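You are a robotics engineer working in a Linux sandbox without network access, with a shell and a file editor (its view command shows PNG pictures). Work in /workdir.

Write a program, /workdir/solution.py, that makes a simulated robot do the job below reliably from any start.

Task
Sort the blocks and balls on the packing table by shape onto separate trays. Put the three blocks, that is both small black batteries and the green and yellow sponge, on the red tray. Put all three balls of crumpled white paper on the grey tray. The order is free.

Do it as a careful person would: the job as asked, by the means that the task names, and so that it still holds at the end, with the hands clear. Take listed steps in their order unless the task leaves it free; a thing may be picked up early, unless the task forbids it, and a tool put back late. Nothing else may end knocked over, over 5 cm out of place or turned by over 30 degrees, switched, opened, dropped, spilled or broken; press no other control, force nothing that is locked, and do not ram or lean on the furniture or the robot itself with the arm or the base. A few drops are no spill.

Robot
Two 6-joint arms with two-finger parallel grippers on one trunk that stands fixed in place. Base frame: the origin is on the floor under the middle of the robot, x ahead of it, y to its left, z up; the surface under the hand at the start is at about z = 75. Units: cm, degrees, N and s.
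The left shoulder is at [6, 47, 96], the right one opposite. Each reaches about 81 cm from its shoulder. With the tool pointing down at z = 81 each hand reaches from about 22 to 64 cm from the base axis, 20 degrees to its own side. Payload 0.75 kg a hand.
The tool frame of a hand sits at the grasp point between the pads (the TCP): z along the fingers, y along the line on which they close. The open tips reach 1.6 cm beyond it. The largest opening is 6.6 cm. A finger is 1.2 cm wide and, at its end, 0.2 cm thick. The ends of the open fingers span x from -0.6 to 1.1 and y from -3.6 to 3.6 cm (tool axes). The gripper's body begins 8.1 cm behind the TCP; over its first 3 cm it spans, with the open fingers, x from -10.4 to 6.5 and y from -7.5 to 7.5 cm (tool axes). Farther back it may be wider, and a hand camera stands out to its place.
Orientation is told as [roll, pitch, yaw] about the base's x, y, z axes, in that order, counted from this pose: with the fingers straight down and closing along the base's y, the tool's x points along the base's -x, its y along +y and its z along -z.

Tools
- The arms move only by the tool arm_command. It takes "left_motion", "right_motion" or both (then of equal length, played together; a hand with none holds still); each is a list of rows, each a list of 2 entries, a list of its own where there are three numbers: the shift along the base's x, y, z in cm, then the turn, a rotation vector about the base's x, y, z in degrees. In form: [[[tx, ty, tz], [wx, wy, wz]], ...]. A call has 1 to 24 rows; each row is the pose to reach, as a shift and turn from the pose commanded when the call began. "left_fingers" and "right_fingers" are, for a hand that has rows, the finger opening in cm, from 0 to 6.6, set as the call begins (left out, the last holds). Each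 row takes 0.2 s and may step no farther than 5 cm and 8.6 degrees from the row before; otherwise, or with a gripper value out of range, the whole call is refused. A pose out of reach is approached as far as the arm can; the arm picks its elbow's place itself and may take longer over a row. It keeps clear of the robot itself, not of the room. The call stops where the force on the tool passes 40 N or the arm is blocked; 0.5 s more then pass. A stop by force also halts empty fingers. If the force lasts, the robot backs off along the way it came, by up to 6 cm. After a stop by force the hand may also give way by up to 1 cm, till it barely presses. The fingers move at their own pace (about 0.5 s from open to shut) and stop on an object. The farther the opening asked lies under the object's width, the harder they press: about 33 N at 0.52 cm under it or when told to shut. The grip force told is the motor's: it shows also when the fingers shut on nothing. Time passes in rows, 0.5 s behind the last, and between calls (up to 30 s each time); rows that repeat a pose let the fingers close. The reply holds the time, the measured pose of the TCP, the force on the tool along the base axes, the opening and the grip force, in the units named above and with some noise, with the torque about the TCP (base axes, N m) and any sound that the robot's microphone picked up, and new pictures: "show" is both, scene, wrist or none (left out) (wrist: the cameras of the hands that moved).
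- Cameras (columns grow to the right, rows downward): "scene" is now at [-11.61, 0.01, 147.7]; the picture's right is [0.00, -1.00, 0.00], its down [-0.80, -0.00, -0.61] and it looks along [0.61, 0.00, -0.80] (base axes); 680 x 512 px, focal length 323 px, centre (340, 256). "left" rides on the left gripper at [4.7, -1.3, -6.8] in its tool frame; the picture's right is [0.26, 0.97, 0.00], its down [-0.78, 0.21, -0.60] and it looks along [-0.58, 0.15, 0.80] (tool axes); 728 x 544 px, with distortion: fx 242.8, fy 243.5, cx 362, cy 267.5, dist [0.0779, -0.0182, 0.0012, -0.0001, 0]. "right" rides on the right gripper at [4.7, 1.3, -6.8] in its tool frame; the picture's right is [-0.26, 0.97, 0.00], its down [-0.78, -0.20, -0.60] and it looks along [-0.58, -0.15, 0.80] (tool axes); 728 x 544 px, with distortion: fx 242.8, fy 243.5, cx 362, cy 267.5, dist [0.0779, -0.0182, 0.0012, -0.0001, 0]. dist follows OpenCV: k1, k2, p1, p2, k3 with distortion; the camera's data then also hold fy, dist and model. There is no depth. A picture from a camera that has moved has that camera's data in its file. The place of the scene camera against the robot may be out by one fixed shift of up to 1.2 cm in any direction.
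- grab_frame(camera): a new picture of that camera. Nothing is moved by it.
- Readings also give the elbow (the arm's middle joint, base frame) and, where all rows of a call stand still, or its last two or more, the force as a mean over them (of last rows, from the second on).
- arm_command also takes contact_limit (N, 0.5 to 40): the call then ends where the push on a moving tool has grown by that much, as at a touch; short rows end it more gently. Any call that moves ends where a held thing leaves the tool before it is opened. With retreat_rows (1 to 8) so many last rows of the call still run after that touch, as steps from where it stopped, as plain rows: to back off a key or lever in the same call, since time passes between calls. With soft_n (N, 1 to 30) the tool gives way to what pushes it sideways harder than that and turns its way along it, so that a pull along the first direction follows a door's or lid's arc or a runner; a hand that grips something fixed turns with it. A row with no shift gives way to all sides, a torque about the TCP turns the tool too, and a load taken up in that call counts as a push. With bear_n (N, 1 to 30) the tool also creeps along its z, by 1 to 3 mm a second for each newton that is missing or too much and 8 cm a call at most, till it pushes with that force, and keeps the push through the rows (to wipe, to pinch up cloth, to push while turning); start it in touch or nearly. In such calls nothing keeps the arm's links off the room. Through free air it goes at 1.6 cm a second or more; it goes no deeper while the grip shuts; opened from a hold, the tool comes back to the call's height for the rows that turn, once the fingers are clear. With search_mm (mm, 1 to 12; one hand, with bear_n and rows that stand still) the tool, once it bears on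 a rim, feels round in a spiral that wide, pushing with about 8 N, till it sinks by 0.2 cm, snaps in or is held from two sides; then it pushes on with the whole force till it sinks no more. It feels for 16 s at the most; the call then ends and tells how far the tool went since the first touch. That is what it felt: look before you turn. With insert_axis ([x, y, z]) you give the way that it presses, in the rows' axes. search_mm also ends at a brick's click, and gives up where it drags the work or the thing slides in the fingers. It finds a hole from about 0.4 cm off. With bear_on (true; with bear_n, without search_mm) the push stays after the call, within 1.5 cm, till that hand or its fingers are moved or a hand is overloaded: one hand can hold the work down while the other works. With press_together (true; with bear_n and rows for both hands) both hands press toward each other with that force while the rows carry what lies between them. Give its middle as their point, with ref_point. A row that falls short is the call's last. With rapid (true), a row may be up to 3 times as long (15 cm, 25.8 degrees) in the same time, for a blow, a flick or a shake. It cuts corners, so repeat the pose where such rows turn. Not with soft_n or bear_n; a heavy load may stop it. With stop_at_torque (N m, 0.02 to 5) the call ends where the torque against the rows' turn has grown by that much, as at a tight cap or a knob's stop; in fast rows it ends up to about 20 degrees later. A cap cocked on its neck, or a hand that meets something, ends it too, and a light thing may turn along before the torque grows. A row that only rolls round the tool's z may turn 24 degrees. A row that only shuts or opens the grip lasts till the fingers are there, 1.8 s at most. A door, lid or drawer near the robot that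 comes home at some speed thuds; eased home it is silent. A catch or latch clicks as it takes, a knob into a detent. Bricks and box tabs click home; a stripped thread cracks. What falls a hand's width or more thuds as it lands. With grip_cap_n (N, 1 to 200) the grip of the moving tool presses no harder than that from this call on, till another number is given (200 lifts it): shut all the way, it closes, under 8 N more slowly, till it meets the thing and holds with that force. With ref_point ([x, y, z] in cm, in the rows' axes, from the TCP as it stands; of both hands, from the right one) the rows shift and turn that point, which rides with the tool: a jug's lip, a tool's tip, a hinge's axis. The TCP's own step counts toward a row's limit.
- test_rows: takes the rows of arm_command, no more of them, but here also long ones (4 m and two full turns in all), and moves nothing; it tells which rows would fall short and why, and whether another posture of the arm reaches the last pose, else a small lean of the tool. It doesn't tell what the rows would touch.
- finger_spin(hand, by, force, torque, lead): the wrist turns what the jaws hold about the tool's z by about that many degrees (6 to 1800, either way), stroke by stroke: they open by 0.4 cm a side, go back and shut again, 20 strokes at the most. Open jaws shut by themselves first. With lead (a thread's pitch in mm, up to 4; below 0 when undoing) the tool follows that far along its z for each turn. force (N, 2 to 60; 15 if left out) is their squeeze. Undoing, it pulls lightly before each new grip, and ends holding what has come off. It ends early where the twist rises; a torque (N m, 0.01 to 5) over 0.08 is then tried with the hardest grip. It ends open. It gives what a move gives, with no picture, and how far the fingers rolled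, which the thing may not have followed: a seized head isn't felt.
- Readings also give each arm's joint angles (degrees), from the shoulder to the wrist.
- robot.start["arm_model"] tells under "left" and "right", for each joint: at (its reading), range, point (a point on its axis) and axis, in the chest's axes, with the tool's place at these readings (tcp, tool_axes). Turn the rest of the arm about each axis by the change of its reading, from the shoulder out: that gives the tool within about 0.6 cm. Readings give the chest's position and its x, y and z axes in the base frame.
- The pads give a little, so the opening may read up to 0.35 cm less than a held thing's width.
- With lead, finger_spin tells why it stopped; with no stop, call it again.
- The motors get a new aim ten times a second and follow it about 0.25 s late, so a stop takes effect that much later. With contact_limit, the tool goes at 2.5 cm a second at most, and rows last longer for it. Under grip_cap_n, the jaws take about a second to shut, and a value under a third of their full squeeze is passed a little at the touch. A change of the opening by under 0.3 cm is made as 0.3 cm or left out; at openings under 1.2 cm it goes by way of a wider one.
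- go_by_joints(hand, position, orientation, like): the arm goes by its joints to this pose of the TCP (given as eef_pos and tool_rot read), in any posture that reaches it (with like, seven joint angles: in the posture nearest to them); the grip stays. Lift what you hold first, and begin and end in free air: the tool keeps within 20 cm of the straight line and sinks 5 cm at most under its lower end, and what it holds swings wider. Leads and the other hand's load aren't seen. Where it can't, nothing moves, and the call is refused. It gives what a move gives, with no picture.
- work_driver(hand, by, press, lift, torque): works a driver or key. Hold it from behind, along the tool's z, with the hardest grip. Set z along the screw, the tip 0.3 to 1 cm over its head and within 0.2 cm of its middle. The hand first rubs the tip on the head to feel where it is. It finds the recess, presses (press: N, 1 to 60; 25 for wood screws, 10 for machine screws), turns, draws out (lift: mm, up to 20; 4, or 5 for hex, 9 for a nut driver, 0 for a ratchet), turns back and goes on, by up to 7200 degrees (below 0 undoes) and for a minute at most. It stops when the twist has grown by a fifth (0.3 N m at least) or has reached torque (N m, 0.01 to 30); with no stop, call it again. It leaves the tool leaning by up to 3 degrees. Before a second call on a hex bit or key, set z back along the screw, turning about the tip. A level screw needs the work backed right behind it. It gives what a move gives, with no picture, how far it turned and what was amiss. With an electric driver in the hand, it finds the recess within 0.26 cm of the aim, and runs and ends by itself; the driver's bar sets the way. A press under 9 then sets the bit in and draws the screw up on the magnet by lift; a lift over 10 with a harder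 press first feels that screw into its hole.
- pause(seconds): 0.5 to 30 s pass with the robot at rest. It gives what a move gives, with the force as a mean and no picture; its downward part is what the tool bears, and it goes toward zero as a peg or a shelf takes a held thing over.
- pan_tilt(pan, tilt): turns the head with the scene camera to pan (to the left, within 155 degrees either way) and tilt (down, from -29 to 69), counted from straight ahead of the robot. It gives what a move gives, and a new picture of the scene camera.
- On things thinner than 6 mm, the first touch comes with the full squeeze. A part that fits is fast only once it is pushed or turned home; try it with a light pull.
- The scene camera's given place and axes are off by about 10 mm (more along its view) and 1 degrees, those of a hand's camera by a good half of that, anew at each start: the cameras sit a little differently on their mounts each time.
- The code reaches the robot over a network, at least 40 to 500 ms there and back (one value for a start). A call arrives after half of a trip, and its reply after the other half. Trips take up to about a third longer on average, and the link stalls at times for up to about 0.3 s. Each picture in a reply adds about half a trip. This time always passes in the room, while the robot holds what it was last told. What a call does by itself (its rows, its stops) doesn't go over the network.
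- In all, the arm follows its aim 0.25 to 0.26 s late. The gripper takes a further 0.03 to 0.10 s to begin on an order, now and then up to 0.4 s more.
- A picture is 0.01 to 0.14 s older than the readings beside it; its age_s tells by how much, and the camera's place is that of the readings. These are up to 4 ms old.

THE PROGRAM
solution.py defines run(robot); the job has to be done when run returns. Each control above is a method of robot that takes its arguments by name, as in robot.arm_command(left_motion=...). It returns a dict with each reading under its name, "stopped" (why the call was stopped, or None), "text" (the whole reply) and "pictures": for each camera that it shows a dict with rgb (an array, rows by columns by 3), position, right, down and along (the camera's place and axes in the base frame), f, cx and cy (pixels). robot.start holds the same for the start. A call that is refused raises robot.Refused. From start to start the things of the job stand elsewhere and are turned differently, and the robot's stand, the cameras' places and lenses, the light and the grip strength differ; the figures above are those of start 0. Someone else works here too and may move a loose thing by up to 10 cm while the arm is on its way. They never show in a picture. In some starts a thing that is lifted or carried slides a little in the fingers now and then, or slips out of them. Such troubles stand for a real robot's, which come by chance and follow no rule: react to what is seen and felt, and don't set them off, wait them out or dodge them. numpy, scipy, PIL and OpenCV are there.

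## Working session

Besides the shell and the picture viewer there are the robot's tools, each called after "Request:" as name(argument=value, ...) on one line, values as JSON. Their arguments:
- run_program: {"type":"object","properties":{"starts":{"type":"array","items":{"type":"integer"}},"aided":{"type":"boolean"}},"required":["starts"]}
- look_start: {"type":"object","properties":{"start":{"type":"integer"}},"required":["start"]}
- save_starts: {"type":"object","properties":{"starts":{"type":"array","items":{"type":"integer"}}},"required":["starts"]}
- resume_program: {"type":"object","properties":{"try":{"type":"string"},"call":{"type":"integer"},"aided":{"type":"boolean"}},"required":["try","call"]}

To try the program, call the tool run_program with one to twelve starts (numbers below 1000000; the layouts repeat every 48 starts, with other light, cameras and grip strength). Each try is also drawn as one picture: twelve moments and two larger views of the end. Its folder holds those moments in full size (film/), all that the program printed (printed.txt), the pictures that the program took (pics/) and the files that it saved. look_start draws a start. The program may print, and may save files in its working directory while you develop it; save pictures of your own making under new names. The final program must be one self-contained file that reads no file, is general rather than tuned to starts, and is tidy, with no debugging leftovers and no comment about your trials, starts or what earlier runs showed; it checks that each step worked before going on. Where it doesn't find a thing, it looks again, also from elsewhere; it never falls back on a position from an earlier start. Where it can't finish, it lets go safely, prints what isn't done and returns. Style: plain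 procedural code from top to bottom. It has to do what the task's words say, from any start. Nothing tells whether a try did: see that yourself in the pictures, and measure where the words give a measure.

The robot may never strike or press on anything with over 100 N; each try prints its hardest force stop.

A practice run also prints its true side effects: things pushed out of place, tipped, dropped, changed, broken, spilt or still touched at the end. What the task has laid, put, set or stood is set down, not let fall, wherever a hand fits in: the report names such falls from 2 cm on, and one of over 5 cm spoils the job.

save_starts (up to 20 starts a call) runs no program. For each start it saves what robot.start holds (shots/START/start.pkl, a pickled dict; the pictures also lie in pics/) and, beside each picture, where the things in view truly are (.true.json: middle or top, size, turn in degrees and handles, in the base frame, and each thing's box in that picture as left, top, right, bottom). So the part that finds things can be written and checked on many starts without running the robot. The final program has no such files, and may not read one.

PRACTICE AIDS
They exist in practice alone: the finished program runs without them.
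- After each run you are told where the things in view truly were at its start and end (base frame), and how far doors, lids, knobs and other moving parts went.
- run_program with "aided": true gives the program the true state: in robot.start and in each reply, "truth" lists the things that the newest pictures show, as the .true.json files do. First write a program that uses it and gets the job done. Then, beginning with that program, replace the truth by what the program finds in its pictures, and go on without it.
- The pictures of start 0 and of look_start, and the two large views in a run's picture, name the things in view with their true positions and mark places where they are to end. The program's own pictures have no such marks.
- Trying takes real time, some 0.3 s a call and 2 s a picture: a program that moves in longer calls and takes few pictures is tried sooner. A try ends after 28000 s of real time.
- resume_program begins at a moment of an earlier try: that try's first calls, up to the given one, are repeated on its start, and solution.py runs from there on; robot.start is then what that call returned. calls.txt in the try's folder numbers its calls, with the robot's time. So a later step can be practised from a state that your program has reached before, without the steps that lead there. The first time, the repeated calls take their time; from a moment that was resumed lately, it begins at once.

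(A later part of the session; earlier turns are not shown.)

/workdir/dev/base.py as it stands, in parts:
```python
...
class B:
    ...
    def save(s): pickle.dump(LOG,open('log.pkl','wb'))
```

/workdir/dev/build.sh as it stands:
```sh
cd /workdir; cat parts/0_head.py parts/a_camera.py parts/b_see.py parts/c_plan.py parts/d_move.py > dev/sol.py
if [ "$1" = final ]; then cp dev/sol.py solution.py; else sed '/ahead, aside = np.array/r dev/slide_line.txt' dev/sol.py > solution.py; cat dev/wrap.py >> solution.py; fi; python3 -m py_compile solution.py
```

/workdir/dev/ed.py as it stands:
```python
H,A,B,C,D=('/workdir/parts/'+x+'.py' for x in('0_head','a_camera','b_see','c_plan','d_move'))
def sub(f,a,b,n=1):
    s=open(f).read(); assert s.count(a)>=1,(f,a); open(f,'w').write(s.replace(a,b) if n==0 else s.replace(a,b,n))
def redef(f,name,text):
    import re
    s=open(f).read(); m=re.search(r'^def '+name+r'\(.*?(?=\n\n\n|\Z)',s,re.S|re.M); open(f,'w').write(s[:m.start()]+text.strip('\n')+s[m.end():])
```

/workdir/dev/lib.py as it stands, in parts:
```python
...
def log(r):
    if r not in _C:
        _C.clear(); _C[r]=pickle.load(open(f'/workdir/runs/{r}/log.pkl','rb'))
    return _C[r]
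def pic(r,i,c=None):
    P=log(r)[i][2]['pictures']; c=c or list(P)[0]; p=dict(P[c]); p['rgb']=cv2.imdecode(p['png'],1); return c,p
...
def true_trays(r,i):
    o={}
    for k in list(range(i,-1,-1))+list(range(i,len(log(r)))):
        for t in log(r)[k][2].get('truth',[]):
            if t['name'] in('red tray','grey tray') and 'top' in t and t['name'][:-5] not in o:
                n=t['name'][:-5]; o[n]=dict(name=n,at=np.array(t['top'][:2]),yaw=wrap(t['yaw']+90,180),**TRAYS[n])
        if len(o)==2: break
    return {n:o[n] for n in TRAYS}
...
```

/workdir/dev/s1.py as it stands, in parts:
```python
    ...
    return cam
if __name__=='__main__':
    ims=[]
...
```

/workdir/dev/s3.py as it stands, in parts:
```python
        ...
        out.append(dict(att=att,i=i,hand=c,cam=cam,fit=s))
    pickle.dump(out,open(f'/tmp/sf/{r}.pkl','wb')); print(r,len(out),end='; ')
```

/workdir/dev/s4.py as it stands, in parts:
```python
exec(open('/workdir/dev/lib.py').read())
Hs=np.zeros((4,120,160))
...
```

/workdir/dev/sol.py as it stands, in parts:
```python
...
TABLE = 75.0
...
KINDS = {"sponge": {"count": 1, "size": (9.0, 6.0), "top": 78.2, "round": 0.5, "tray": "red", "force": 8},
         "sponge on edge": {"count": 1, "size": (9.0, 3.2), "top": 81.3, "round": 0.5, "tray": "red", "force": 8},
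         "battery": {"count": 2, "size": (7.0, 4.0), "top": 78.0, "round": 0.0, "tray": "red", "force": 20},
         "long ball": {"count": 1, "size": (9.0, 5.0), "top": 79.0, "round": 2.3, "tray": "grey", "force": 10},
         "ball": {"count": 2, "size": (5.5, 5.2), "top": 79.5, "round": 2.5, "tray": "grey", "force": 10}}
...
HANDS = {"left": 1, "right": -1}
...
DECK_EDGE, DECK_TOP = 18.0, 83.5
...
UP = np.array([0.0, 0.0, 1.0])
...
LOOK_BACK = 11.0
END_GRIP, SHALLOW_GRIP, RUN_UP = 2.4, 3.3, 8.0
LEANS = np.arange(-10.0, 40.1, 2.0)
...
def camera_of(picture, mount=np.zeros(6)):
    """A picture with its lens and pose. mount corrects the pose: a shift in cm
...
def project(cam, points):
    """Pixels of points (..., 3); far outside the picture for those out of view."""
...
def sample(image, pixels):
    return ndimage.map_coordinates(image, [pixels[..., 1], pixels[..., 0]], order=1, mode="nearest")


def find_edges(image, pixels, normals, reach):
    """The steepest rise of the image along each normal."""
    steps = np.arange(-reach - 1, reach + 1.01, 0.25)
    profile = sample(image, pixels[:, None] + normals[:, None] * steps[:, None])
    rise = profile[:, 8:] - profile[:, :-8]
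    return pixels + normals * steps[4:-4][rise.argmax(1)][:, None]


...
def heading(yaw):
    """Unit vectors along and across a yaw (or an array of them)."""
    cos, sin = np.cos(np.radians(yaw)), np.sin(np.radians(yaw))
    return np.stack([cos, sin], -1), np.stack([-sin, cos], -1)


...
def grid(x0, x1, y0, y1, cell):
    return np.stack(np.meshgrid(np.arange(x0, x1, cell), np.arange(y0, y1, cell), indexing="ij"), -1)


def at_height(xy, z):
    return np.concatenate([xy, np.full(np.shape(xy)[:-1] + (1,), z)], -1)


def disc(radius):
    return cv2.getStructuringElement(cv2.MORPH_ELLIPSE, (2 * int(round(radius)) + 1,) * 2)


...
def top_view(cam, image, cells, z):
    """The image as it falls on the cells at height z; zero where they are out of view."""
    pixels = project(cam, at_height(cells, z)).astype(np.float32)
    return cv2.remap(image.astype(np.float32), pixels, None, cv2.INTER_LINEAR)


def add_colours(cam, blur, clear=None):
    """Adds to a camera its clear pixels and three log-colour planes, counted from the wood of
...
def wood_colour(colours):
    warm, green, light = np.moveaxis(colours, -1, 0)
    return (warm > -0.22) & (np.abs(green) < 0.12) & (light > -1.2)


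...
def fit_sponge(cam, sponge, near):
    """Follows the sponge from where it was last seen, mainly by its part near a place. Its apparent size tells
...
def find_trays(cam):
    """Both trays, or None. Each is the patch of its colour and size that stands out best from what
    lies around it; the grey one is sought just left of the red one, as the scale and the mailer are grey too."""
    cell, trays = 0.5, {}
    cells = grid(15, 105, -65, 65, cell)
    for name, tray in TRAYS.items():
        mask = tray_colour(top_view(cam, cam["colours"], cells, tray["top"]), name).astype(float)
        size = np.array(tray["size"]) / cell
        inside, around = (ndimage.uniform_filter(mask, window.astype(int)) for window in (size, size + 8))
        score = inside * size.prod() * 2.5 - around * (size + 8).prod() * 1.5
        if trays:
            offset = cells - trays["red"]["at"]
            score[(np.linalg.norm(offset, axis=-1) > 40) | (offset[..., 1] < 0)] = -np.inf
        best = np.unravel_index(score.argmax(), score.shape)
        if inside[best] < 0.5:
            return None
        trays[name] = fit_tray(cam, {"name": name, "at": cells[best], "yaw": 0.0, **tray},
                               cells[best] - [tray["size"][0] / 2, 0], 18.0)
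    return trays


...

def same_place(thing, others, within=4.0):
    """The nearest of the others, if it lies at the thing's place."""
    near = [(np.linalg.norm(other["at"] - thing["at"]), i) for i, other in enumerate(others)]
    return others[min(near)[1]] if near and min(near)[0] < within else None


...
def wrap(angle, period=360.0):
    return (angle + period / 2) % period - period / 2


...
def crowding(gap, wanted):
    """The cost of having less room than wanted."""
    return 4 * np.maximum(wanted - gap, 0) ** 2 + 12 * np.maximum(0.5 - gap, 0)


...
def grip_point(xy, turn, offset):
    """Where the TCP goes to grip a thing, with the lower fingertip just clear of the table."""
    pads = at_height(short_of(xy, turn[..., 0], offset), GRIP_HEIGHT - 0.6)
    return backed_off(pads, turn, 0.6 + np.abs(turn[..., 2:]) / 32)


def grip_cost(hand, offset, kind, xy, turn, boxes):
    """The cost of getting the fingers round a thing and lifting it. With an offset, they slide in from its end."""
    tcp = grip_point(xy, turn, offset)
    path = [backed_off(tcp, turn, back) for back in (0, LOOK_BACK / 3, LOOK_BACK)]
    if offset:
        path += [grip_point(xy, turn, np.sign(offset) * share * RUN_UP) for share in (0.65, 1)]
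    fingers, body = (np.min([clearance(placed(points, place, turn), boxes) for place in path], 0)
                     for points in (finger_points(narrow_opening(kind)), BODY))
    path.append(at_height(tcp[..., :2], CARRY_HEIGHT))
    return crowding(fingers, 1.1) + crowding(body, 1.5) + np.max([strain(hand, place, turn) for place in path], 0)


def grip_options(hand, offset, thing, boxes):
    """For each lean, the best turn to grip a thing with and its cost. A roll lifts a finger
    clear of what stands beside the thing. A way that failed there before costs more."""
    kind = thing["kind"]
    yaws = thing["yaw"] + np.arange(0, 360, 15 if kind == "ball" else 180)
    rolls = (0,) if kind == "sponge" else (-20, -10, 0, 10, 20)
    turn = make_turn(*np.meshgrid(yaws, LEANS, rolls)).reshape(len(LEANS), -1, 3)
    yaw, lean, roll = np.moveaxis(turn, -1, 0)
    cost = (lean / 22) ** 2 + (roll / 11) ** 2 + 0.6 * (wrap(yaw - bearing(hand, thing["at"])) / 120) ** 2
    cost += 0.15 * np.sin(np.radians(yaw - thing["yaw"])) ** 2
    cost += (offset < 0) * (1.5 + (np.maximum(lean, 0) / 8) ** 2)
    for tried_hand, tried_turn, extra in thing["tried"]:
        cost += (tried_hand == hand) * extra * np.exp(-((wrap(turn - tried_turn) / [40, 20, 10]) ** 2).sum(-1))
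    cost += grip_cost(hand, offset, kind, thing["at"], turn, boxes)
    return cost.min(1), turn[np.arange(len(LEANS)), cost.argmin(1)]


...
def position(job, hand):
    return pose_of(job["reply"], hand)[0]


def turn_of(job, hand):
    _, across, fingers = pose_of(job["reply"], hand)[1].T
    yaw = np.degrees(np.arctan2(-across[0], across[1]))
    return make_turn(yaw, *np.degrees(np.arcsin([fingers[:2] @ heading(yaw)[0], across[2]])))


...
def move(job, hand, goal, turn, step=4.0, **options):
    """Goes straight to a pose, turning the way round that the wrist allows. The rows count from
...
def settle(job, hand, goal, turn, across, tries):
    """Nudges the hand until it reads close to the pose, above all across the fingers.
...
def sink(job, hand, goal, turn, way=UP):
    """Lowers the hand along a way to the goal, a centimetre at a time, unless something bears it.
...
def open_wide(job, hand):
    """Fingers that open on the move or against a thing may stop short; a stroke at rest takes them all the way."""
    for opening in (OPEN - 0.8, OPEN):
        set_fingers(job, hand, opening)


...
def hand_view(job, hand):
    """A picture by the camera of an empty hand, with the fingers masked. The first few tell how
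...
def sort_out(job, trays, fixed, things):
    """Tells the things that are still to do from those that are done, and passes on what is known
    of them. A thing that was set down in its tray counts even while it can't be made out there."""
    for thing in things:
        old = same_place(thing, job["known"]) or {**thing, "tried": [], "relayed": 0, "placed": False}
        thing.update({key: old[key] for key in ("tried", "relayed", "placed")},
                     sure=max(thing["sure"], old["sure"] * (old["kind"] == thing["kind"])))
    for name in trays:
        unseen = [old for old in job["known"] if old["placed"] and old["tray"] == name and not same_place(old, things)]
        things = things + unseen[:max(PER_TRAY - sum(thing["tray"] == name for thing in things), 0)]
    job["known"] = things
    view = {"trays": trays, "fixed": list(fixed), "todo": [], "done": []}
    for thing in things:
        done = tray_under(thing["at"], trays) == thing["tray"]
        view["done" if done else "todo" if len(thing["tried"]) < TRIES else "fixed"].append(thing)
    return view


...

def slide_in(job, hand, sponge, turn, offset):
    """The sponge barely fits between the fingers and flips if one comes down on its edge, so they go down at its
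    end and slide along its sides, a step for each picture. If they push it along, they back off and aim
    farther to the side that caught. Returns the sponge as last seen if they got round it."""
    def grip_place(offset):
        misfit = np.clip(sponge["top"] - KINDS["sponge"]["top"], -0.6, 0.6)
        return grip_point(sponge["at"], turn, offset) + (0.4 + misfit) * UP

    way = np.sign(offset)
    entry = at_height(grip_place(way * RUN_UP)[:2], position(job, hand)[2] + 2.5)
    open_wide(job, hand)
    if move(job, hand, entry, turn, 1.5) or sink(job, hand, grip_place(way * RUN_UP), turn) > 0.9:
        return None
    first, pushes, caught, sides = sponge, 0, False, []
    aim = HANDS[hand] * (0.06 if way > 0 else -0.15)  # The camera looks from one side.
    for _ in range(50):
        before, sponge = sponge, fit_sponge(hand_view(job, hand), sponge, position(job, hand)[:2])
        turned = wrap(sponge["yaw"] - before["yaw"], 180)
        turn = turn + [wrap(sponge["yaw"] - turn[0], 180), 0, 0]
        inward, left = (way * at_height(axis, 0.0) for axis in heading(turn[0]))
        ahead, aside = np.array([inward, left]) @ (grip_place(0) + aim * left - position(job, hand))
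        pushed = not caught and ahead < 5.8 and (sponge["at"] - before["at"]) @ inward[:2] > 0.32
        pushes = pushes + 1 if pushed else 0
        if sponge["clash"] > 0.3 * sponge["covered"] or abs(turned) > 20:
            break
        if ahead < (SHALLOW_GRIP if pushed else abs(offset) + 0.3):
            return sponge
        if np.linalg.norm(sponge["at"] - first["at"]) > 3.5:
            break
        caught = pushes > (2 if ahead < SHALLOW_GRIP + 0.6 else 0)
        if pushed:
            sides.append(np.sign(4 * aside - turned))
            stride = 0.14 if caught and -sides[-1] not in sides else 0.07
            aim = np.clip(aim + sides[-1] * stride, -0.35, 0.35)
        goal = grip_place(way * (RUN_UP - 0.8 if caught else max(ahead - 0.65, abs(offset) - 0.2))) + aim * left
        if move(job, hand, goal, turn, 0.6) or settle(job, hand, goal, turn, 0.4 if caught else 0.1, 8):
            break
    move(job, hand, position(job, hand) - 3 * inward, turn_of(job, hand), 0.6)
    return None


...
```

View /tmp/a.png

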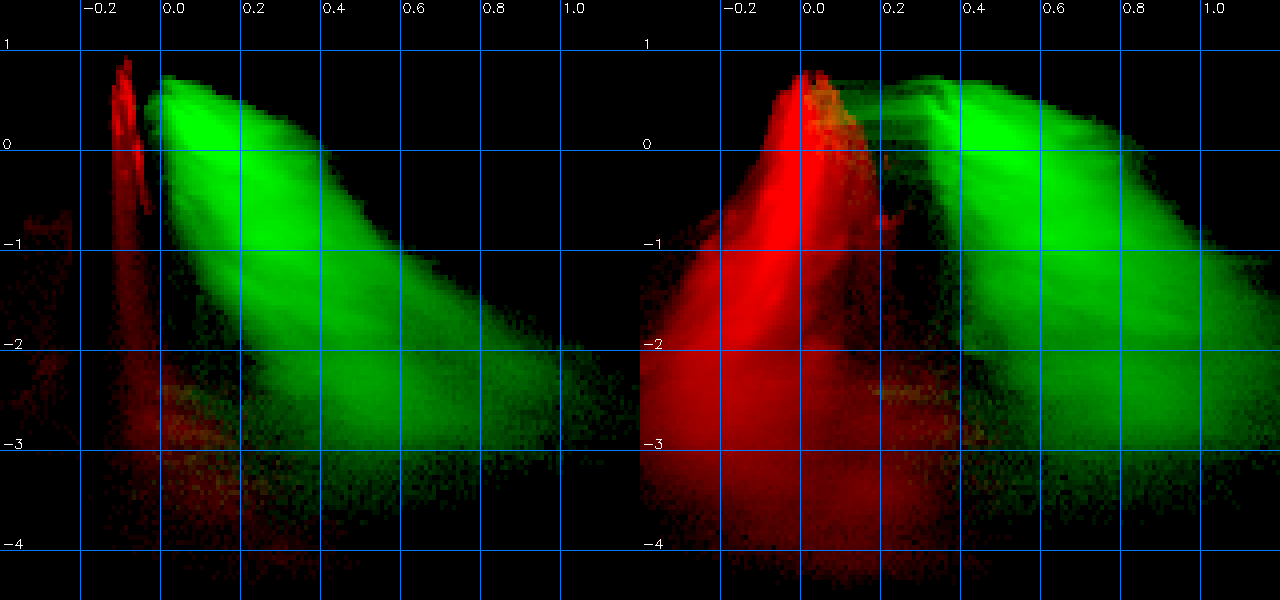

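```bash
cd /workdir && python3 - <<'E'
exec(open('dev/ed.py').read())
redef(B,'scourer_colour','''
def scourer_colour(colours):
    """Green against red tells the sponge's top from the wood, in gloss and shadow too. The darker
    a pixel, the greener it has to be, as grain tints black things."""
    warm, green, light = np.moveaxis(colours, -1, 0)
    return (green - warm / 2 > 0.26) & (green > -0.025 + 0.15 * np.maximum(-1 - light, 0))
''')
E
cat > dev/s5.py <<'E'
"""alternative estimators on the cached frames"""
exec(open('/workdir/dev/lib.py').read())
def ring(s,c,size=(9,6),r=0.5):
    """outline of top face and layer's bottom; c = x,y,yaw,top,slope along,slope across"""
    pts=[]
    for i,j,a0 in ((1,1,0),(-1,1,90),(-1,-1,180),(1,-1,270)):
        a=np.radians(a0+np.array([0,30,60,90])); pts.append(np.c_[i*(size[0]/2-r)+r*np.cos(a),j*(size[1]/2-r)+r*np.sin(a)])
    p=np.vstack(pts); xy=c[:2]+p@np.array(heading(c[2])); z=c[3]+p@np.radians(c[4:6])
    return np.vstack([np.c_[xy,z],np.c_[xy,z-0.8]])
def edge_fit(cam,s,prior=(0.6,0.6),r=0.5):
    col=cam['colours']; own=cv2.GaussianBlur(scourer_colour(col).astype(np.float32),(0,0),1.0); clear=cv2.erode(cam['clear'].astype(np.uint8),disc(3)).astype(np.float32)
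    c=np.r_[s['at'],s['yaw'],s['top'],0,0]
    for reach in (9,5,3):
        P=ring(s,c,r=r); px=project(cam,P); h=cv2.convexHull(px.astype(np.float32),returnPoints=False)[:,0]
        W=[]
        for a,b in zip(h,np.roll(h,-1)):
            n=max(int(np.linalg.norm(px[a]-px[b])/5),1)
            for t in (np.arange(n)+.5)/n: w=np.zeros(len(P)); w[a]=1-t; w[b]+=t; d=np.zeros(len(P)); d[a]=-1; d[b]+=1; W.append((w,d))
        W,Dv=np.array([w for w,_ in W]),np.array([d for _,d in W])
        q=project(cam,W@P); t=project(cam,W@P+0.01*Dv@P)-q; t/=np.linalg.norm(t,axis=1,keepdims=True)+1e-12; n=t[:,::-1]*[1,-1]
        n*=np.sign(((q.mean(0)-q)*n).sum(1))[:,None]
        e=find_edges(own,q,n,reach); ok=(sample(clear,e-2*n)>.99)&(sample(own,e+2.5*n)-sample(own,e-2.5*n)>.6)
        if ok.sum()<15: return None
        f=lambda c:np.r_[((project(cam,W[ok]@ring(s,c,r=r))-e[ok])*n[ok]).sum(1),c[4:]*prior]
        res=least_squares(f,c,loss='soft_l1',f_scale=1.0); c=res.x
    return dict(at=c[:2],yaw=c[2],top=c[3],slope=c[4:],rms=np.sqrt(np.mean(res.fun**2)),n=ok.sum())
if __name__=='__main__':
  for r in sys.argv[1:]:
    F=pickle.load(open(f'/tmp/sf/{r}.pkl','rb')); out=[]
    for d in F:
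        cam=d['cam']; cam['colours']=cam['colours'].astype(np.float32)
        new=fit_sponge(cam,d['fit'],cam['tcp'][:2])
        out.append(dict(att=d['att'],i=d['i'],hand=d['hand'],tcp=cam['tcp'],tool=cam['tool'],true=cam['true'],old=d['fit'],new=new,edge=edge_fit(cam,new),flat=edge_fit(cam,new,(100,100))))
    pickle.dump(out,open(f'/tmp/sf/{r}.est','wb'))
E
time (ls runs | grep -E '^(033|034|035|036|038|042)' | OMP_NUM_THREADS=1 OPENBLAS_NUM_THREADS=1 xargs -P 2 -n 1 python3 dev/s5.py)
cat > dev/s6.py <<'E'
exec(open('/workdir/dev/lib.py').read())
def rel(d,k):
    s=d[k]
    if s is None: return np.full(5,np.nan)
    f,a=d['tool'][:,2],d['tool'][:,1]; y=np.degrees(np.arctan2(-a[0],a[1])); tip=d['tcp']+1.0*f
    way=np.sign((d['true']['at']-d['tcp'][:2])@heading(y)[0]); tw=wrap(s['yaw']-y,180); al,ac=np.array(heading(y+tw))*way
    e=s['at']-(d['tcp']+0.6*f)[:2]
    return np.array([e@al,(tip[:2]-s['at'])@ac,tw,wrap(s['yaw']-d['true']['yaw'],180),way])
KS=sys.argv[1].split(',')
J={k:[] for k in KS}; EV=[]
for f in sorted(glob.glob('/tmp/sf/*.est')):
    F=pickle.load(open(f,'rb'))
    for a,b in zip(F,F[1:]):
        if a['att']!=b['att']: continue
        lean=np.degrees(np.arccos(-a['tool'][2,2])); mv=np.linalg.norm(a['true']['at']-b['true']['at']); ty=wrap(b['true']['yaw']-a['true']['yaw'],180)
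        if mv<0.05:
            for k in KS:
                if a[k] and b[k]: J[k].append([lean,abs((a[k]['at']-b[k]['at'])@heading(a[k]['yaw'])[1]),abs(wrap(a[k]['yaw']-b[k]['yaw'],180)),abs((a[k]['at']-b[k]['at'])@heading(a[k]['yaw'])[0]),abs(rel(a,k)[3])])
for k in KS:
    j=np.array(J[k])
    for lo,hi in ((0,11),(11,22),(22,50)):
        m=j[(j[:,0]>=lo)&(j[:,0]<hi)]; print(k,lo,len(m),'side,yaw,along,yawerr med',np.median(m[:,1:],0),'p95',np.percentile(m[:,1:],95,0))
E
python3 dev/s6.py old,new,flat,edge
```

```text
old 0 717 side,yaw,along,yawerr med [0.03 0.19 0.04 2.63] p95 [0.12 0.77 0.12 6.44]
old 11 253 side,yaw,along,yawerr med [0.04 0.24 0.04 1.98] p95 [0.12 0.73 0.12 7.53]
old 22 212 side,yaw,along,yawerr med [0.07 0.51 0.06 3.28] p95 [0.31 3.14 0.81 6.82]
new 0 717 side,yaw,along,yawerr med [0.03 0.18 0.04 2.58] p95 [0.12 0.81 0.12 6.37]
new 11 253 side,yaw,along,yawerr med [0.04 0.2  0.04 1.91] p95 [0.12 0.72 0.12 7.5 ]
new 22 212 side,yaw,along,yawerr med [0.05 0.35 0.04 1.8 ] p95 [0.15 1.03 0.15 6.62]
flat 0 715 side,yaw,along,yawerr med [0.04 0.15 0.03 2.51] p95 [0.16 0.92 0.2  6.25]
flat 11 253 side,yaw,along,yawerr med [0.03 0.2  0.04 1.75] p95 [0.14 0.85 0.16 7.76]
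flat 22 212 side,yaw,along,yawerr med [0.04 0.3  0.07 1.01] p95 [0.19 1.71 0.29 9.56]
edge 0 715 side,yaw,along,yawerr med [0.03 0.11 0.03 2.25] p95 [0.15 0.71 0.18 6.18]
edge 11 253 side,yaw,along,yawerr med [0.03 0.11 0.03 1.67] p95 [0.1  0.44 0.11 7.  ]
edge 22 212 side,yaw,along,yawerr med [0.04 0.17 0.05 1.12] p95 [0.12 0.79 0.23 4.99]
real	3m41.359s
user	6m40.500s
sys	0m27.712s
/workdir/dev/s6.py:15: RuntimeWarning: invalid value encountered in arccos
  lean=np.degrees(np.arccos(-a['tool'][2,2])); mv=np.linalg.norm(a['true']['at']-b['true']['at']); ty=wrap(b['true']['yaw']-a['true']['yaw'],180)
```

```bash
cd /workdir && cat > dev/s7.py <<'E'
exec(open('/workdir/dev/s6.py').read().split("KS=")[0])
KS=sys.argv[1].split(','); EV=[]
for n,f in enumerate(sorted(glob.glob('/tmp/sf/*.est'))):
    F=pickle.load(open(f,'rb'))
    for z,a,b in zip(F,F[1:],F[2:]):
        if z['att']!=b['att'] or not all(x[k] for k in KS for x in (a,b)): continue
        A,Bb=rel(a,KS[0]),rel(b,KS[0]); mv=np.linalg.norm(a['true']['at']-b['true']['at']); ty=wrap(b['new']['yaw']-a['new']['yaw'],180)
        mv0=np.linalg.norm(a['true']['at']-z['true']['at'])
        if Bb[0]>A[0]+0.5 or mv0>0.12: continue
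        lean=np.degrees(np.arccos(min(-a['tool'][2,2],1))); sd=HANDS[a['hand']]*A[4]
        if mv<0.12 and Bb[0]<4.3 and Bb[0]<A[0]-0.2: c=0
        elif mv>0.25 and abs(ty)>1.5 and Bb[0]>3.7: c=np.sign(ty)
        else: continue
        EV.append([n,c,lean,HANDS[a['hand']],A[4],Bb[0],b['new']['top']-b['tcp'][2]]+[(rel(a,k)[1]+rel(b,k)[1])/2 for k in KS]+[rel(a,k)[2] for k in KS]+list(a['edge']['slope']))
E=np.array(EV); np.save('/tmp/EV.npy',E)
for h,w in ((-1,1),(1,1),(-1,-1),(1,-1)):
  for lo,hi in ((0,11),(11,50)):
    m=E[(E[:,3]==h)&(E[:,4]==w)&(E[:,2]>=lo)&(E[:,2]<hi)]
    if not len(m): continue
    for j,k in enumerate(KS):
        print(h,w,lo,k,*[f"| {c:+d} n={(m[:,1]==c).sum()} {np.percentile(m[m[:,1]==c,7+j],[10,50,90])}" for c in (-1,0,1) if (m[:,1]==c).any()])
im=np.full((620,400*len(KS),3),255,np.uint8)
for j,k in enumerate(KS):
    for v in (-.4,-.2,0,.2,.4): cv2.line(im,(int(400*j+200+v*300),0),(int(400*j+200+v*300),620),(200,200,200))
    cv2.putText(im,k,(400*j+5,12),0,.5,(0,0,0))
    for e in E[(E[:,3]==-1)&(E[:,4]==1)]: cv2.circle(im,(int(400*j+200+np.clip(e[7+j],-.65,.65)*300),int(25+e[0]*16+e[1]*3)),2,{-1:(255,0,0),0:(0,170,0),1:(0,0,255)}[int(e[1])],-1)
cv2.imwrite('/tmp/a.png',im)
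E
python3 dev/s7.py new,flat,edge
```

```text
-1 1 0 new | -1 n=10 [-0.33 -0.14 -0.05] | +0 n=91 [-0.25 -0.1   0.01] | +1 n=18 [-0.09  0.34  0.5 ]
-1 1 0 flat | -1 n=10 [-0.26 -0.17 -0.04] | +0 n=91 [-0.21 -0.08  0.02] | +1 n=18 [-0.06  0.15  0.37]
-1 1 0 edge | -1 n=10 [-0.38 -0.2  -0.08] | +0 n=91 [-0.28 -0.12 -0.05] | +1 n=18 [-0.11  0.16  0.28]
-1 1 11 new | -1 n=11 [-0.35 -0.13 -0.07] | +0 n=39 [-0.19 -0.06  0.1 ] | +1 n=16 [-0.09  0.06  0.27]
-1 1 11 flat | -1 n=11 [-0.61 -0.12  0.12] | +0 n=39 [-0.22 -0.04  0.23] | +1 n=16 [-0.02  0.15  0.42]
-1 1 11 edge | -1 n=11 [-0.33 -0.18 -0.09] | +0 n=39 [-0.16 -0.03  0.16] | +1 n=16 [-0.15 -0.01  0.3 ]
1 1 0 new | +0 n=1 [0.04 0.04 0.04]
1 1 0 flat | +0 n=1 [0. 0. 0.]
1 1 0 edge | +0 n=1 [-0.03 -0.03 -0.03]
1 1 11 new | +0 n=1 [0.08 0.08 0.08]
1 1 11 flat | +0 n=1 [0.1 0.1 0.1]
1 1 11 edge | +0 n=1 [-0.04 -0.04 -0.04]
-1 -1 0 new | -1 n=1 [0.06 0.06 0.06] | +0 n=8 [0.05 0.15 0.18]
-1 -1 0 flat | -1 n=1 [0.3 0.3 0.3] | +0 n=8 [0.04 0.13 0.31]
-1 -1 0 edge | -1 n=1 [0.19 0.19 0.19] | +0 n=8 [0.07 0.18 0.69]
```

View /tmp/a.png

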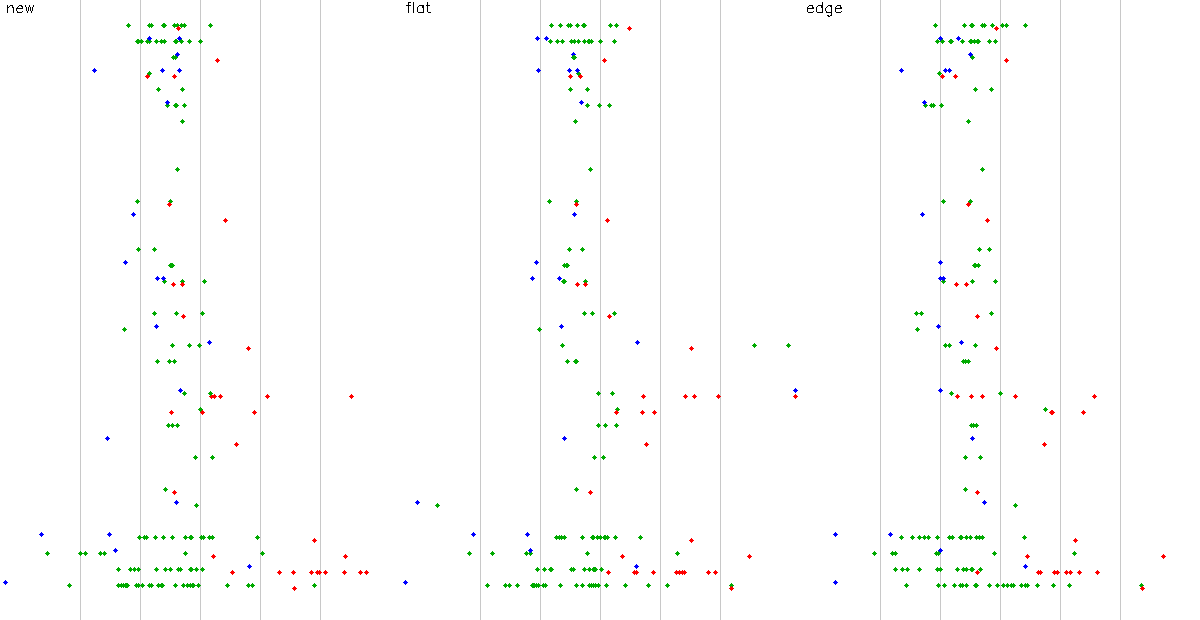

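```bash
cd /workdir && cat > dev/s8.py <<'E'
exec(open('/workdir/dev/s6.py').read().split("KS=")[0])
EV=[]
for n,f in enumerate(sorted(glob.glob('/tmp/sf/*.est'))):
    F=pickle.load(open(f,'rb'))
    for z,a,b in zip(F,F[1:],F[2:]):
        if z['att']!=b['att']: continue
        A,Bb=rel(a,'new'),rel(b,'new'); mv=np.linalg.norm(a['true']['at']-b['true']['at']); ty=wrap(b['new']['yaw']-a['new']['yaw'],180)
        mv0=np.linalg.norm(a['true']['at']-z['true']['at'])
        if Bb[0]>A[0]+0.5 or mv0>0.12 or a['hand']!='right' or A[4]<0 or Bb[0]>5.3 or Bb[0]<3.0: continue
        tip=(b['tcp']+1.6*b['tool'][:,2])[2]
        c=0 if mv<0.12 else (np.sign(ty) if abs(ty)>1.2 else 2) if mv>0.22 else None
        if c is None or (c==0 and Bb[0]>4.4): continue
        EV.append([c,(A[1]+Bb[1])/2,b['new']['top']-tip,Bb[0],np.degrees(np.arccos(min(-a['tool'][2,2],1))),*(b['edge']['slope'] if b['edge'] else (0,0))])
E=np.array(EV); im=np.full((500,1200,3),255,np.uint8)
for o in (0,600):
    for v in (-.4,-.2,0,.2,.4): cv2.line(im,(int(o+300+v*450),0),(int(o+300+v*450),500),(200,200,200))
for v in (.5,1,1.5,2,2.5,3): cv2.line(im,(0,int(v*150)),(600,int(v*150)),(200,200,200)); cv2.putText(im,str(v),(2,int(v*150)),0,.5,(0,0,0))
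for v in (3,3.5,4,4.5,5): cv2.line(im,(600,int((v-2.8)*190)),(1200,int((v-2.8)*190)),(200,200,200)); cv2.putText(im,str(v),(602,int((v-2.8)*190)),0,.5,(0,0,0))
col={-1:(255,0,0),0:(0,170,0),1:(0,0,255),2:(0,0,0)}
for e in E:
    cv2.circle(im,(int(300+np.clip(e[1],-.65,.65)*450),int(e[2]*150)),3,col[int(e[0])],-1); cv2.circle(im,(int(900+np.clip(e[1],-.65,.65)*450),int((e[3]-2.8)*190)),3,col[int(e[0])],-1)
cv2.imwrite('/tmp/a.png',im)
for lo,hi in ((0,1),(1,1.4),(1.4,1.8),(1.8,2.2),(2.2,4)):
    m=E[(E[:,2]>=lo)&(E[:,2]<hi)&(abs(E[:,1]+.11)<.16)]; print(lo,hi,len(m),'moved',(m[:,0]!=0).mean().round(2))
E
python3 dev/s8.py
```

```text
0 1 32 moved 0.22
1 1.4 3 moved 0.0
1.4 1.8 28 moved 0.61
1.8 2.2 131 moved 0.44
2.2 4 9 moved 0.33
```

View /tmp/a.png

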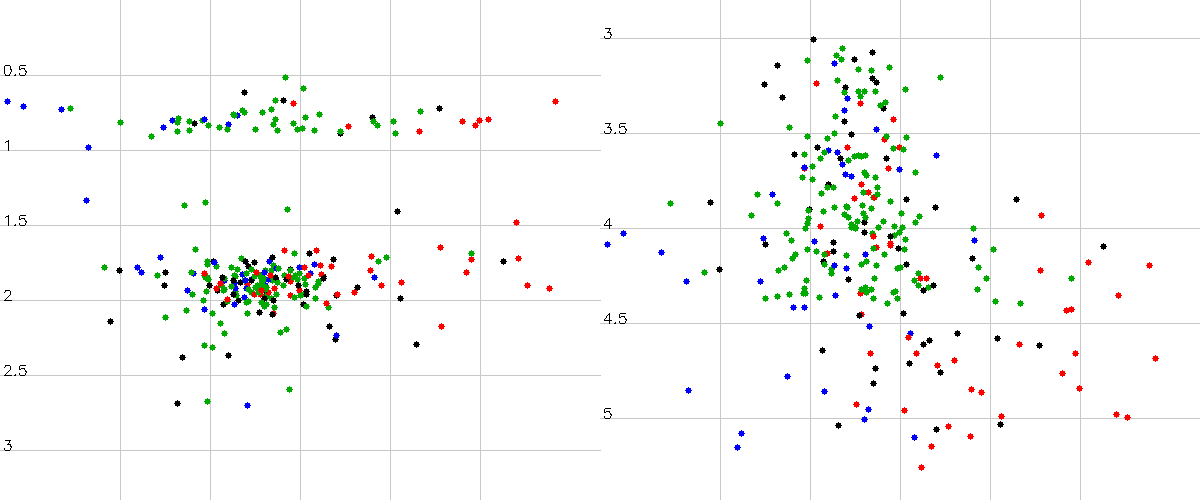

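```bash
cd /workdir && python3 - <<'E'
exec(open('dev/ed.py').read())
redef(D,'slide_in','''
def slide_in(job, hand, sponge, turn, offset):
    """The sponge barely fits between the fingers and flips if one comes down on its edge, so their tips go down at
    its end and slide along its upper edges, a step for each picture. If they push it along, they back off and aim
    farther to the side that caught. Once astride, they sink. Returns the sponge as last seen if they got round it."""
    def grip_place(offset, lift=SKIM):
        misfit = np.clip(sponge["top"] - KINDS["sponge"]["top"], -1.2, 1.2)
        return grip_point(sponge["at"], turn, offset) + (lift + misfit) * UP

    way = np.sign(offset)
    entry = at_height(grip_place(way * RUN_UP)[:2], position(job, hand)[2] + 2.5)
    open_wide(job, hand)
    if move(job, hand, entry, turn, 1.5) or sink(job, hand, grip_place(way * RUN_UP), turn) > 0.9:
        return None
    first, pushes, caught, astride, sides = sponge, 0, False, False, []
    aim = HANDS[hand] * (0.1 if way > 0 else -0.15)  # The camera looks from one side.
    for _ in range(50):
        before, sponge = sponge, fit_sponge(hand_view(job, hand), sponge, position(job, hand)[:2])
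        turned = wrap(sponge["yaw"] - before["yaw"], 180)
        turn = turn + [wrap(sponge["yaw"] - turn[0], 180), 0, 0]
        inward, left = (way * at_height(axis, 0.0) for axis in heading(turn[0]))
        ahead, aside, below = np.array([inward, left, -UP]) @ (grip_place(0, 0.3) + aim * left - position(job, hand))
        pushed = not caught and ahead < 5.8 and (sponge["at"] - before["at"]) @ inward[:2] > 0.32
        pushes = pushes + 1 if pushed else 0
        if sponge["clash"] > 0.3 * sponge["covered"] or abs(turned) > 20:
            break
        if astride and ahead < SHALLOW_GRIP and below < 0.35:
            return sponge
        if np.linalg.norm(sponge["at"] - first["at"]) > SHOVE:
            break
        caught = pushes > (2 if ahead < SHALLOW_GRIP + 0.6 else 0)
        astride = not caught and ahead < SHALLOW_GRIP + (0.3 if pushed or astride else -0.2)
        if pushed:
            sides.append(np.sign(4 * aside - turned))
            stride = 0.14 if caught and -sides[-1] not in sides else 0.07
            aim = np.clip(aim + sides[-1] * stride, -0.35, 0.35)
        next_ahead = RUN_UP - 0.8 if caught else max(ahead - 0.65, min(ahead, abs(offset)))
        goal = grip_place(way * next_ahead, 0.3 if astride else SKIM) + aim * left
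        if move(job, hand, goal, turn, 0.6) or settle(job, hand, goal, turn, 0.4 if caught else 0.1, 8):
            break
    move(job, hand, position(job, hand) - 3 * inward, turn_of(job, hand), 0.6)
    return None
''')
sub(H,'END_GRIP, SHALLOW_GRIP, RUN_UP = 2.4, 3.3, 8.0','END_GRIP, SHALLOW_GRIP, RUN_UP, SKIM, SHOVE = 2.4, 3.3, 8.0, 1.4, 3.5')
sub(B,'def same_place(','''def table_front(cam):
    """The x from which on the scene camera sees the table."""
    cells = grid(DECK_EDGE, DECK_EDGE + 15, -40, 40, 0.25)
    wood = wood_colour(top_view(cam, cam["colours"], cells, TABLE))
    return cells[np.argmax(wood.mean(1) > 0.4), 0, 0]


def same_place(''')
sub(C,'''    clear of what stands beside the thing. A way that failed there before costs more."""''','''    clear of what stands beside the thing. A way that failed there before costs more, and so does
    sliding in where that may shove the thing toward the table's front edge."""''')
sub(C,'''    for tried_hand, tried_turn''','''    if offset:
        cost += crowding(thing["at"][0] + np.sign(offset) * SHOVE * np.cos(np.radians(yaw)) - thing["edge"], 4.0)
    for tried_hand, tried_turn''')
sub(D,'''for key in ("tried", "relayed", "placed")},
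''','''for key in ("tried", "relayed", "placed")}, edge=job["edge"],
''')
sub(D,'''        if trays:
            fixed =''','''        if trays:
            job["edge"] = table_front(cam)
            fixed =''')
E
cat > dev/s9.py <<'E'
exec(open('/workdir/dev/lib.py').read())
import re,ast
for r in sys.argv[1:]:
    T=open(f'/workdir/runs/{r}/trace.txt').read(); sh=ast.literal_eval(re.findall(r'ALIGN_SCENE (.*)',T)[-1])[1]
    ii=[i for i,(n,k,d) in enumerate(log(r)) if n=='grab_frame' and 'scene' in d['pictures']]; o=[]
    for i in ii[1::2]:
        cam=camera_of(pic(r,i)[1]); cam['at'][:2]+=sh; o.append(float(table_front(add_colours(cam,.7))))
    print(r,true_trays(r,ii[0])['red']['at'],o)
E
python3 dev/s9.py $(ls runs | grep -E '^(034|035|038)')
python3 - <<'E'
import pickle,glob,numpy as np
o=[]
for f in sorted(glob.glob('/tmp/sf/*.est')):
    F=pickle.load(open(f,'rb'))
    for a in {d['att'] for d in F}: o.append(np.median([d['new']['top']-78.2 for d in F if d['att']==a]))
print(np.percentile(o,[0,5,25,50,75,95,100]).round(2))
E
```

```text
034_start149 [64.3 -6.7] [21.5, 21.5, 21.5, 21.5]
034_start150 [ 64.6 -13. ] [21.0, 21.0, 21.0, 21.0]
034_start155 [ 60. -10.] [22.25, 22.25, 22.25, 22.25]
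034_start160 [ 60. -10.] [21.75, 21.75, 21.75, 21.75]
034_start166 [ 60. -10.] [21.75, 21.75, 21.75, 21.75]
034_start186 [ 56.1 -18.3] [22.0, 22.0, 22.0, 22.0]
034_start188 [ 66.3 -12.7] [22.25, 22.25, 22.25, 22.25]
034_start190 [ 64.7 -11.3] [22.5, 22.5, 22.5, 22.5]
035_start200 [55. -5.] [21.25, 21.25, 21.25, 21.25]
035_start205 [60. -5.] [21.75, 21.75, 21.75, 21.75]
035_start210 [55. -5.] [21.5, 21.5, 21.5, 21.5]
035_start212 [60. -5.] [21.0, 21.0, 21.0, 21.0]
035_start213 [60. -5.] [20.25, 20.25, 20.25, 20.25, 20.25]
035_start215 [ 60. -10.] [21.5, 21.5, 21.5, 21.5]
035_start216 [ 60. -15.] [21.75, 21.75, 21.75, 21.75]
035_start218 [60. -5.] [22.25, 22.25, 22.25, 22.25, 22.25]
035_start221 [ 60. -10.] [21.0, 21.0, 21.0, 20.75, 20.75]
035_start223 [60. -5.] [21.0, 21.0, 21.0, 21.0]
038_start242 [60. -5.] [21.5, 21.25, 21.5, 21.5, 21.25]
038_start250 [65.  0.] [23.5, 23.5, 23.5, 23.5]
038_start265 [65.  0.] [23.0, 23.0, 23.0, 23.0]
038_start272 [ 55. -10.] [22.25, 22.25, 22.25, 22.25]
038_start276 [ 60. -15.] [21.5, 21.5, 21.5, 21.25]
038_start281 [ 60. -15.] [20.25, 20.25, 20.25, 20.0]
038_start283 [ 60. -10.] [21.5, 21.5, 21.5, 21.5]
038_start287 [ 65. -10.] [23.5, 23.5, 23.5, 23.5]
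[-0.57 -0.45 -0.17  0.08  0.4   0.7   0.82]
```

```bash
cd /workdir && sed -i 's/ahead, aside = np.array/ahead, aside, below = np.array/' dev/build.sh && sh dev/build.sh && grep -c '"SLIDE"' solution.py && cat dev/x6.py >> solution.py && python3 -m py_compile solution.py
```

```text
1
```

Request:
run_program(starts=[265,242,223,15], aided=true)

```text
start 265: the program ran to its end; ended at 421 s after 363 calls; force stops 0; side effects: none; picture: runs/043_start265/film.png
truly, at the start (base frame, cm): printer battery middle [29.8, -3.8, 76.5], turned -94.0 degrees; red tray top [65.0, 0.0, 75.3], turned -90.0 degrees; printer battery middle [30.4, 16.0, 76.5], turned -158.0 degrees; sponge middle [29.2, -21.7, 76.6]; crumpled wrapper middle [45.4, 36.0, 77.0], turned 87.0 degrees; grey tray top [63.0, 21.5, 75.4], turned -90.0 degrees; paper ball middle [33.1, 4.0, 77.2], turned 73.0 degrees; paper ball middle [36.3, 40.9, 77.2], turned -128.0 degrees; green pass sticker middle [55.0, 35.1, 75.1], turned -90.0 degrees; parcel scale tare button middle [53.7, 49.1, 76.9], slid to -0.0 (shut 0.0, open 0.2); green pass sticker middle [60.0, 35.5, 75.1], turned -80.0 degrees; sticker sheet middle [60.0, 35.5, 75.0], turned -86.0 degrees; green pass sticker middle [65.0, 35.8, 75.1], turned -70.0 degrees; grey tray middle [63.0, 21.5, 76.5], turned -90.0 degrees; parcel scale middle [64.5, 56.5, 75.9], turned -90.0 degrees; marker pen middle [76.0, 37.0, 75.9], turned -70.0 degrees
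truly, at the end (base frame, cm): printer battery middle [29.8, -3.8, 76.5], turned -94.0 degrees; red tray top [65.0, 0.0, 75.3], turned -90.0 degrees; printer battery middle [30.4, 16.0, 76.5], turned -158.0 degrees; sponge middle [28.6, -14.6, 76.6]; crumpled wrapper middle [45.4, 36.0, 77.0], turned 87.0 degrees; grey tray top [63.0, 21.5, 75.4], turned -90.0 degrees; paper ball middle [33.1, 4.0, 77.2], turned 73.0 degrees; paper ball middle [36.3, 40.9, 77.2], turned -128.0 degrees; green pass sticker middle [55.0, 35.1, 75.1], turned -90.0 degrees; mailer box right flap middle [66.7, -42.4, 82.6], turned to 152.0 degrees (shut 0.0, open 180.0); parcel scale middle [64.5, 56.5, 75.9], turned -90.0 degrees; green pass sticker middle [60.0, 35.5, 75.1], turned -80.0 degrees; sticker sheet middle [60.0, 35.5, 75.0], turned -86.0 degrees
truly, parts that move: parcel scale tare button slides from 0 (shut) to 2 (open) mm: -0 at the start, -0 to -0 on the way, -0 at the end; mailer box right flap turns from 0 (shut) to 180 (open) degrees: 152 at the start, 152 to 152 on the way, 152 at the end; mailer box left flap turns from 0 (shut) to 180 (open) degrees: 180.1 at the start, 180.1 to 180.1 on the way, 180.1 at the end
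Not done: the red tray lacks 3 of its 3 things; the grey tray lacks 3 of its 3 things

start 242: the program ran to its end; ended at 513 s after 460 calls; force stops 0; side effects: none; picture: runs/043_start242/film.png
truly, at the start (base frame, cm): printer battery middle [25.5, -15.3, 76.5], turned -175.0 degrees; red tray top [60.0, -5.0, 75.3], turned -90.0 degrees; printer battery middle [32.6, 9.0, 76.5], turned -63.0 degrees; sponge middle [26.5, -31.1, 76.6]; crumpled wrapper middle [30.5, 19.3, 77.0], turned -99.0 degrees; grey tray top [58.0, 16.5, 75.4], turned -90.0 degrees; paper ball middle [25.2, -2.9, 77.2], turned -121.0 degrees; paper ball middle [37.0, 29.1, 77.2], turned -17.0 degrees; green pass sticker middle [50.0, 30.1, 75.1], turned -90.0 degrees; mailer box left flap middle [60.7, -20.4, 80.8], turned to 180.1 degrees (shut 0.0, open 180.0); grey tray middle [58.0, 16.5, 76.5], turned -90.0 degrees; green pass sticker middle [55.0, 30.5, 75.1], turned -80.0 degrees; sticker sheet middle [55.0, 30.5, 75.0], turned -86.0 degrees; red tray middle [60.0, -5.0, 77.5], turned -90.0 degrees; long wrapped lamp middle [60.6, -27.3, 77.4], turned -89.0 degrees; green pass sticker middle [60.0, 30.8, 75.1], turned -70.0 degrees
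truly, at the end (base frame, cm): printer battery middle [25.5, -15.3, 76.5], turned -175.0 degrees; red tray top [60.0, -5.0, 75.3], turned -90.0 degrees; printer battery middle [32.6, 9.0, 76.5], turned -63.0 degrees; sponge middle [33.8, -13.3, 76.6]; crumpled wrapper middle [30.5, 19.3, 77.0], turned -99.0 degrees; grey tray top [58.0, 16.5, 75.4], turned -90.0 degrees; paper ball middle [25.2, -2.9, 77.2], turned -121.0 degrees; paper ball middle [37.0, 29.1, 77.2], turned -17.0 degrees; mailer box right flap middle [61.7, -47.4, 82.6], turned to 152.0 degrees (shut 0.0, open 180.0); parcel scale middle [59.5, 51.5, 75.9], turned -90.0 degrees; green pass sticker middle [50.0, 30.1, 75.1], turned -90.0 degrees; long wrapped lamp middle [61.8, -41.1, 77.4], turned -88.0 degrees; long wrapped lamp middle [61.1, -36.5, 77.4], turned -88.0 degrees; short wrapped lamp middle [59.3, -32.3, 77.4], turned -88.0 degrees; green pass sticker middle [55.0, 30.5, 75.1], turned -80.0 degrees; sticker sheet middle [55.0, 30.5, 75.0], turned -86.0 degrees
truly, parts that move: mailer box left flap turns from 0 (shut) to 180 (open) degrees: 180.1 at the start, 180.1 to 180.1 on the way, 180.1 at the end; mailer box right flap turns from 0 (shut) to 180 (open) degrees: 152 at the start, 152 to 152 on the way, 152 at the end
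Not done: the red tray lacks 3 of its 3 things; the grey tray lacks 3 of its 3 things

start 223: the program ran to its end; ended at 846 s after 740 calls; force stops 0; side effects: none; picture: runs/043_start223/film.png
truly, at the start (base frame, cm): printer battery middle [26.9, -21.3, 76.5], turned 15.0 degrees; red tray top [60.0, -5.0, 75.3], turned -90.0 degrees; printer battery middle [23.6, 4.5, 76.5], turned 6.0 degrees; sponge middle [36.6, -28.3, 76.6]; crumpled wrapper middle [27.7, 15.1, 77.0], turned 136.0 degrees; grey tray top [58.0, 16.5, 75.4], turned -90.0 degrees; paper ball middle [31.7, 0.2, 77.2], turned 135.0 degrees; paper ball middle [36.9, 30.9, 77.2], turned -50.0 degrees; mailer box left flap middle [60.7, -20.4, 80.8], turned to 180.1 degrees (shut 0.0, open 180.0); red tray middle [60.0, -5.0, 77.5], turned -90.0 degrees; long wrapped lamp middle [60.6, -27.3, 77.4], turned -89.0 degrees; green pass sticker middle [50.0, 30.1, 75.1], turned -90.0 degrees; short wrapped lamp middle [59.3, -32.3, 77.4], turned -88.0 degrees; grey tray middle [58.0, 16.5, 76.5], turned -90.0 degrees; green pass sticker middle [55.0, 30.5, 75.1], turned -80.0 degrees; sticker sheet middle [55.0, 30.5, 75.0], turned -86.0 degrees
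truly, at the end (base frame, cm): printer battery middle [26.9, -21.3, 76.5], turned 15.0 degrees; red tray top [60.0, -5.0, 75.3], turned -90.0 degrees; printer battery middle [23.6, 4.5, 76.5], turned 6.0 degrees; sponge middle [35.2, -20.3, 76.6]; crumpled wrapper middle [27.7, 15.1, 77.0], turned 136.0 degrees; grey tray top [58.0, 16.5, 75.4], turned -90.0 degrees; paper ball middle [31.7, 0.2, 77.2], turned 135.0 degrees; paper ball middle [36.9, 30.9, 77.2], turned -50.0 degrees; mailer box right flap middle [61.7, -47.4, 82.6], turned to 152.0 degrees (shut 0.0, open 180.0); parcel scale middle [59.5, 51.5, 75.9], turned -90.0 degrees; long wrapped lamp middle [61.8, -41.2, 77.4], turned -88.0 degrees; green pass sticker middle [50.0, 30.1, 75.1], turned -90.0 degrees; long wrapped lamp middle [61.1, -36.5, 77.4], turned -88.0 degrees; short wrapped lamp middle [59.3, -32.3, 77.4], turned -88.0 degrees; mailer box middle [60.9, -34.2, 78.0], turned -88.0 degrees; green pass sticker middle [55.0, 30.5, 75.1], turned -80.0 degrees
truly, parts that move: mailer box left flap turns from 0 (shut) to 180 (open) degrees: 180.1 at the start, 180.1 to 180.1 on the way, 180.1 at the end; mailer box right flap turns from 0 (shut) to 180 (open) degrees: 152 at the start, 152 to 152 on the way, 152 at the end; parcel scale tare button slides from 0 (shut) to 2 (open) mm: -0 at the start, -0 to -0 on the way, -0 at the end
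Not done: the red tray lacks 3 of its 3 things; the grey tray lacks 3 of its 3 things

start 15: the program ran to its end; ended at 794 s after 840 calls; force stops 0; side effects: none; picture: runs/043_start15/film.png
truly, at the start (base frame, cm): printer battery middle [26.1, -14.6, 76.5], turned -153.0 degrees; red tray top [67.9, -13.5, 75.3], turned -80.0 degrees; printer battery middle [30.5, 10.8, 76.5], turned 180.0 degrees; sponge middle [39.3, -31.6, 76.6]; crumpled wrapper middle [35.9, 21.9, 77.0], turned 105.0 degrees; grey tray top [63.0, 11.5, 75.4], turned -90.0 degrees; paper ball middle [35.5, -0.7, 77.2], turned 6.0 degrees; paper ball middle [41.7, 35.2, 77.2], turned 28.0 degrees; green pass sticker middle [55.0, 25.1, 75.1], turned -90.0 degrees; parcel scale tare button middle [53.8, 39.0, 76.9], slid to -0.0 (shut 0.0, open 0.2); green pass sticker middle [60.0, 25.5, 75.1], turned -80.0 degrees; sticker sheet middle [60.0, 25.5, 75.0], turned -86.0 degrees; grey tray middle [63.0, 11.5, 76.5], turned -90.0 degrees; green pass sticker middle [65.0, 25.8, 75.1], turned -70.0 degrees
truly, at the end (base frame, cm): printer battery middle [25.9, -14.4, 76.5], turned -153.0 degrees; red tray top [67.9, -13.5, 75.3], turned -80.0 degrees; printer battery middle [30.5, 10.8, 76.5], turned 180.0 degrees; sponge middle [37.0, -28.5, 76.6]; crumpled wrapper middle [35.9, 21.9, 77.0], turned 105.0 degrees; grey tray top [63.0, 11.5, 75.4], turned -90.0 degrees; paper ball middle [35.5, -0.7, 77.2], turned 6.0 degrees; paper ball middle [41.7, 35.2, 77.2], turned 28.0 degrees; mailer box right flap middle [66.7, -52.4, 82.6], turned to 152.0 degrees (shut 0.0, open 180.0); long wrapped lamp middle [66.8, -46.2, 77.4], turned -88.0 degrees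; parcel scale middle [64.5, 46.5, 75.9], turned -90.0 degrees; short wrapped lamp middle [64.3, -37.3, 77.4], turned -88.0 degrees; long wrapped lamp middle [66.1, -41.5, 77.4], turned -88.0 degrees; mailer box middle [65.9, -39.2, 78.0], turned -88.0 degrees
truly, parts that move: parcel scale tare button slides from 0 (shut) to 2 (open) mm: -0 at the start, -0 to -0 on the way, -0 at the end; mailer box right flap turns from 0 (shut) to 180 (open) degrees: 152 at the start, 152 to 152 on the way, 152 at the end; mailer box left flap turns from 0 (shut) to 180 (open) degrees: 180.1 at the start, 180.1 to 180.1 on the way, 180.1 at the end
Not done: the red tray lacks 3 of its 3 things; the grey tray lacks 3 of its 3 things
```

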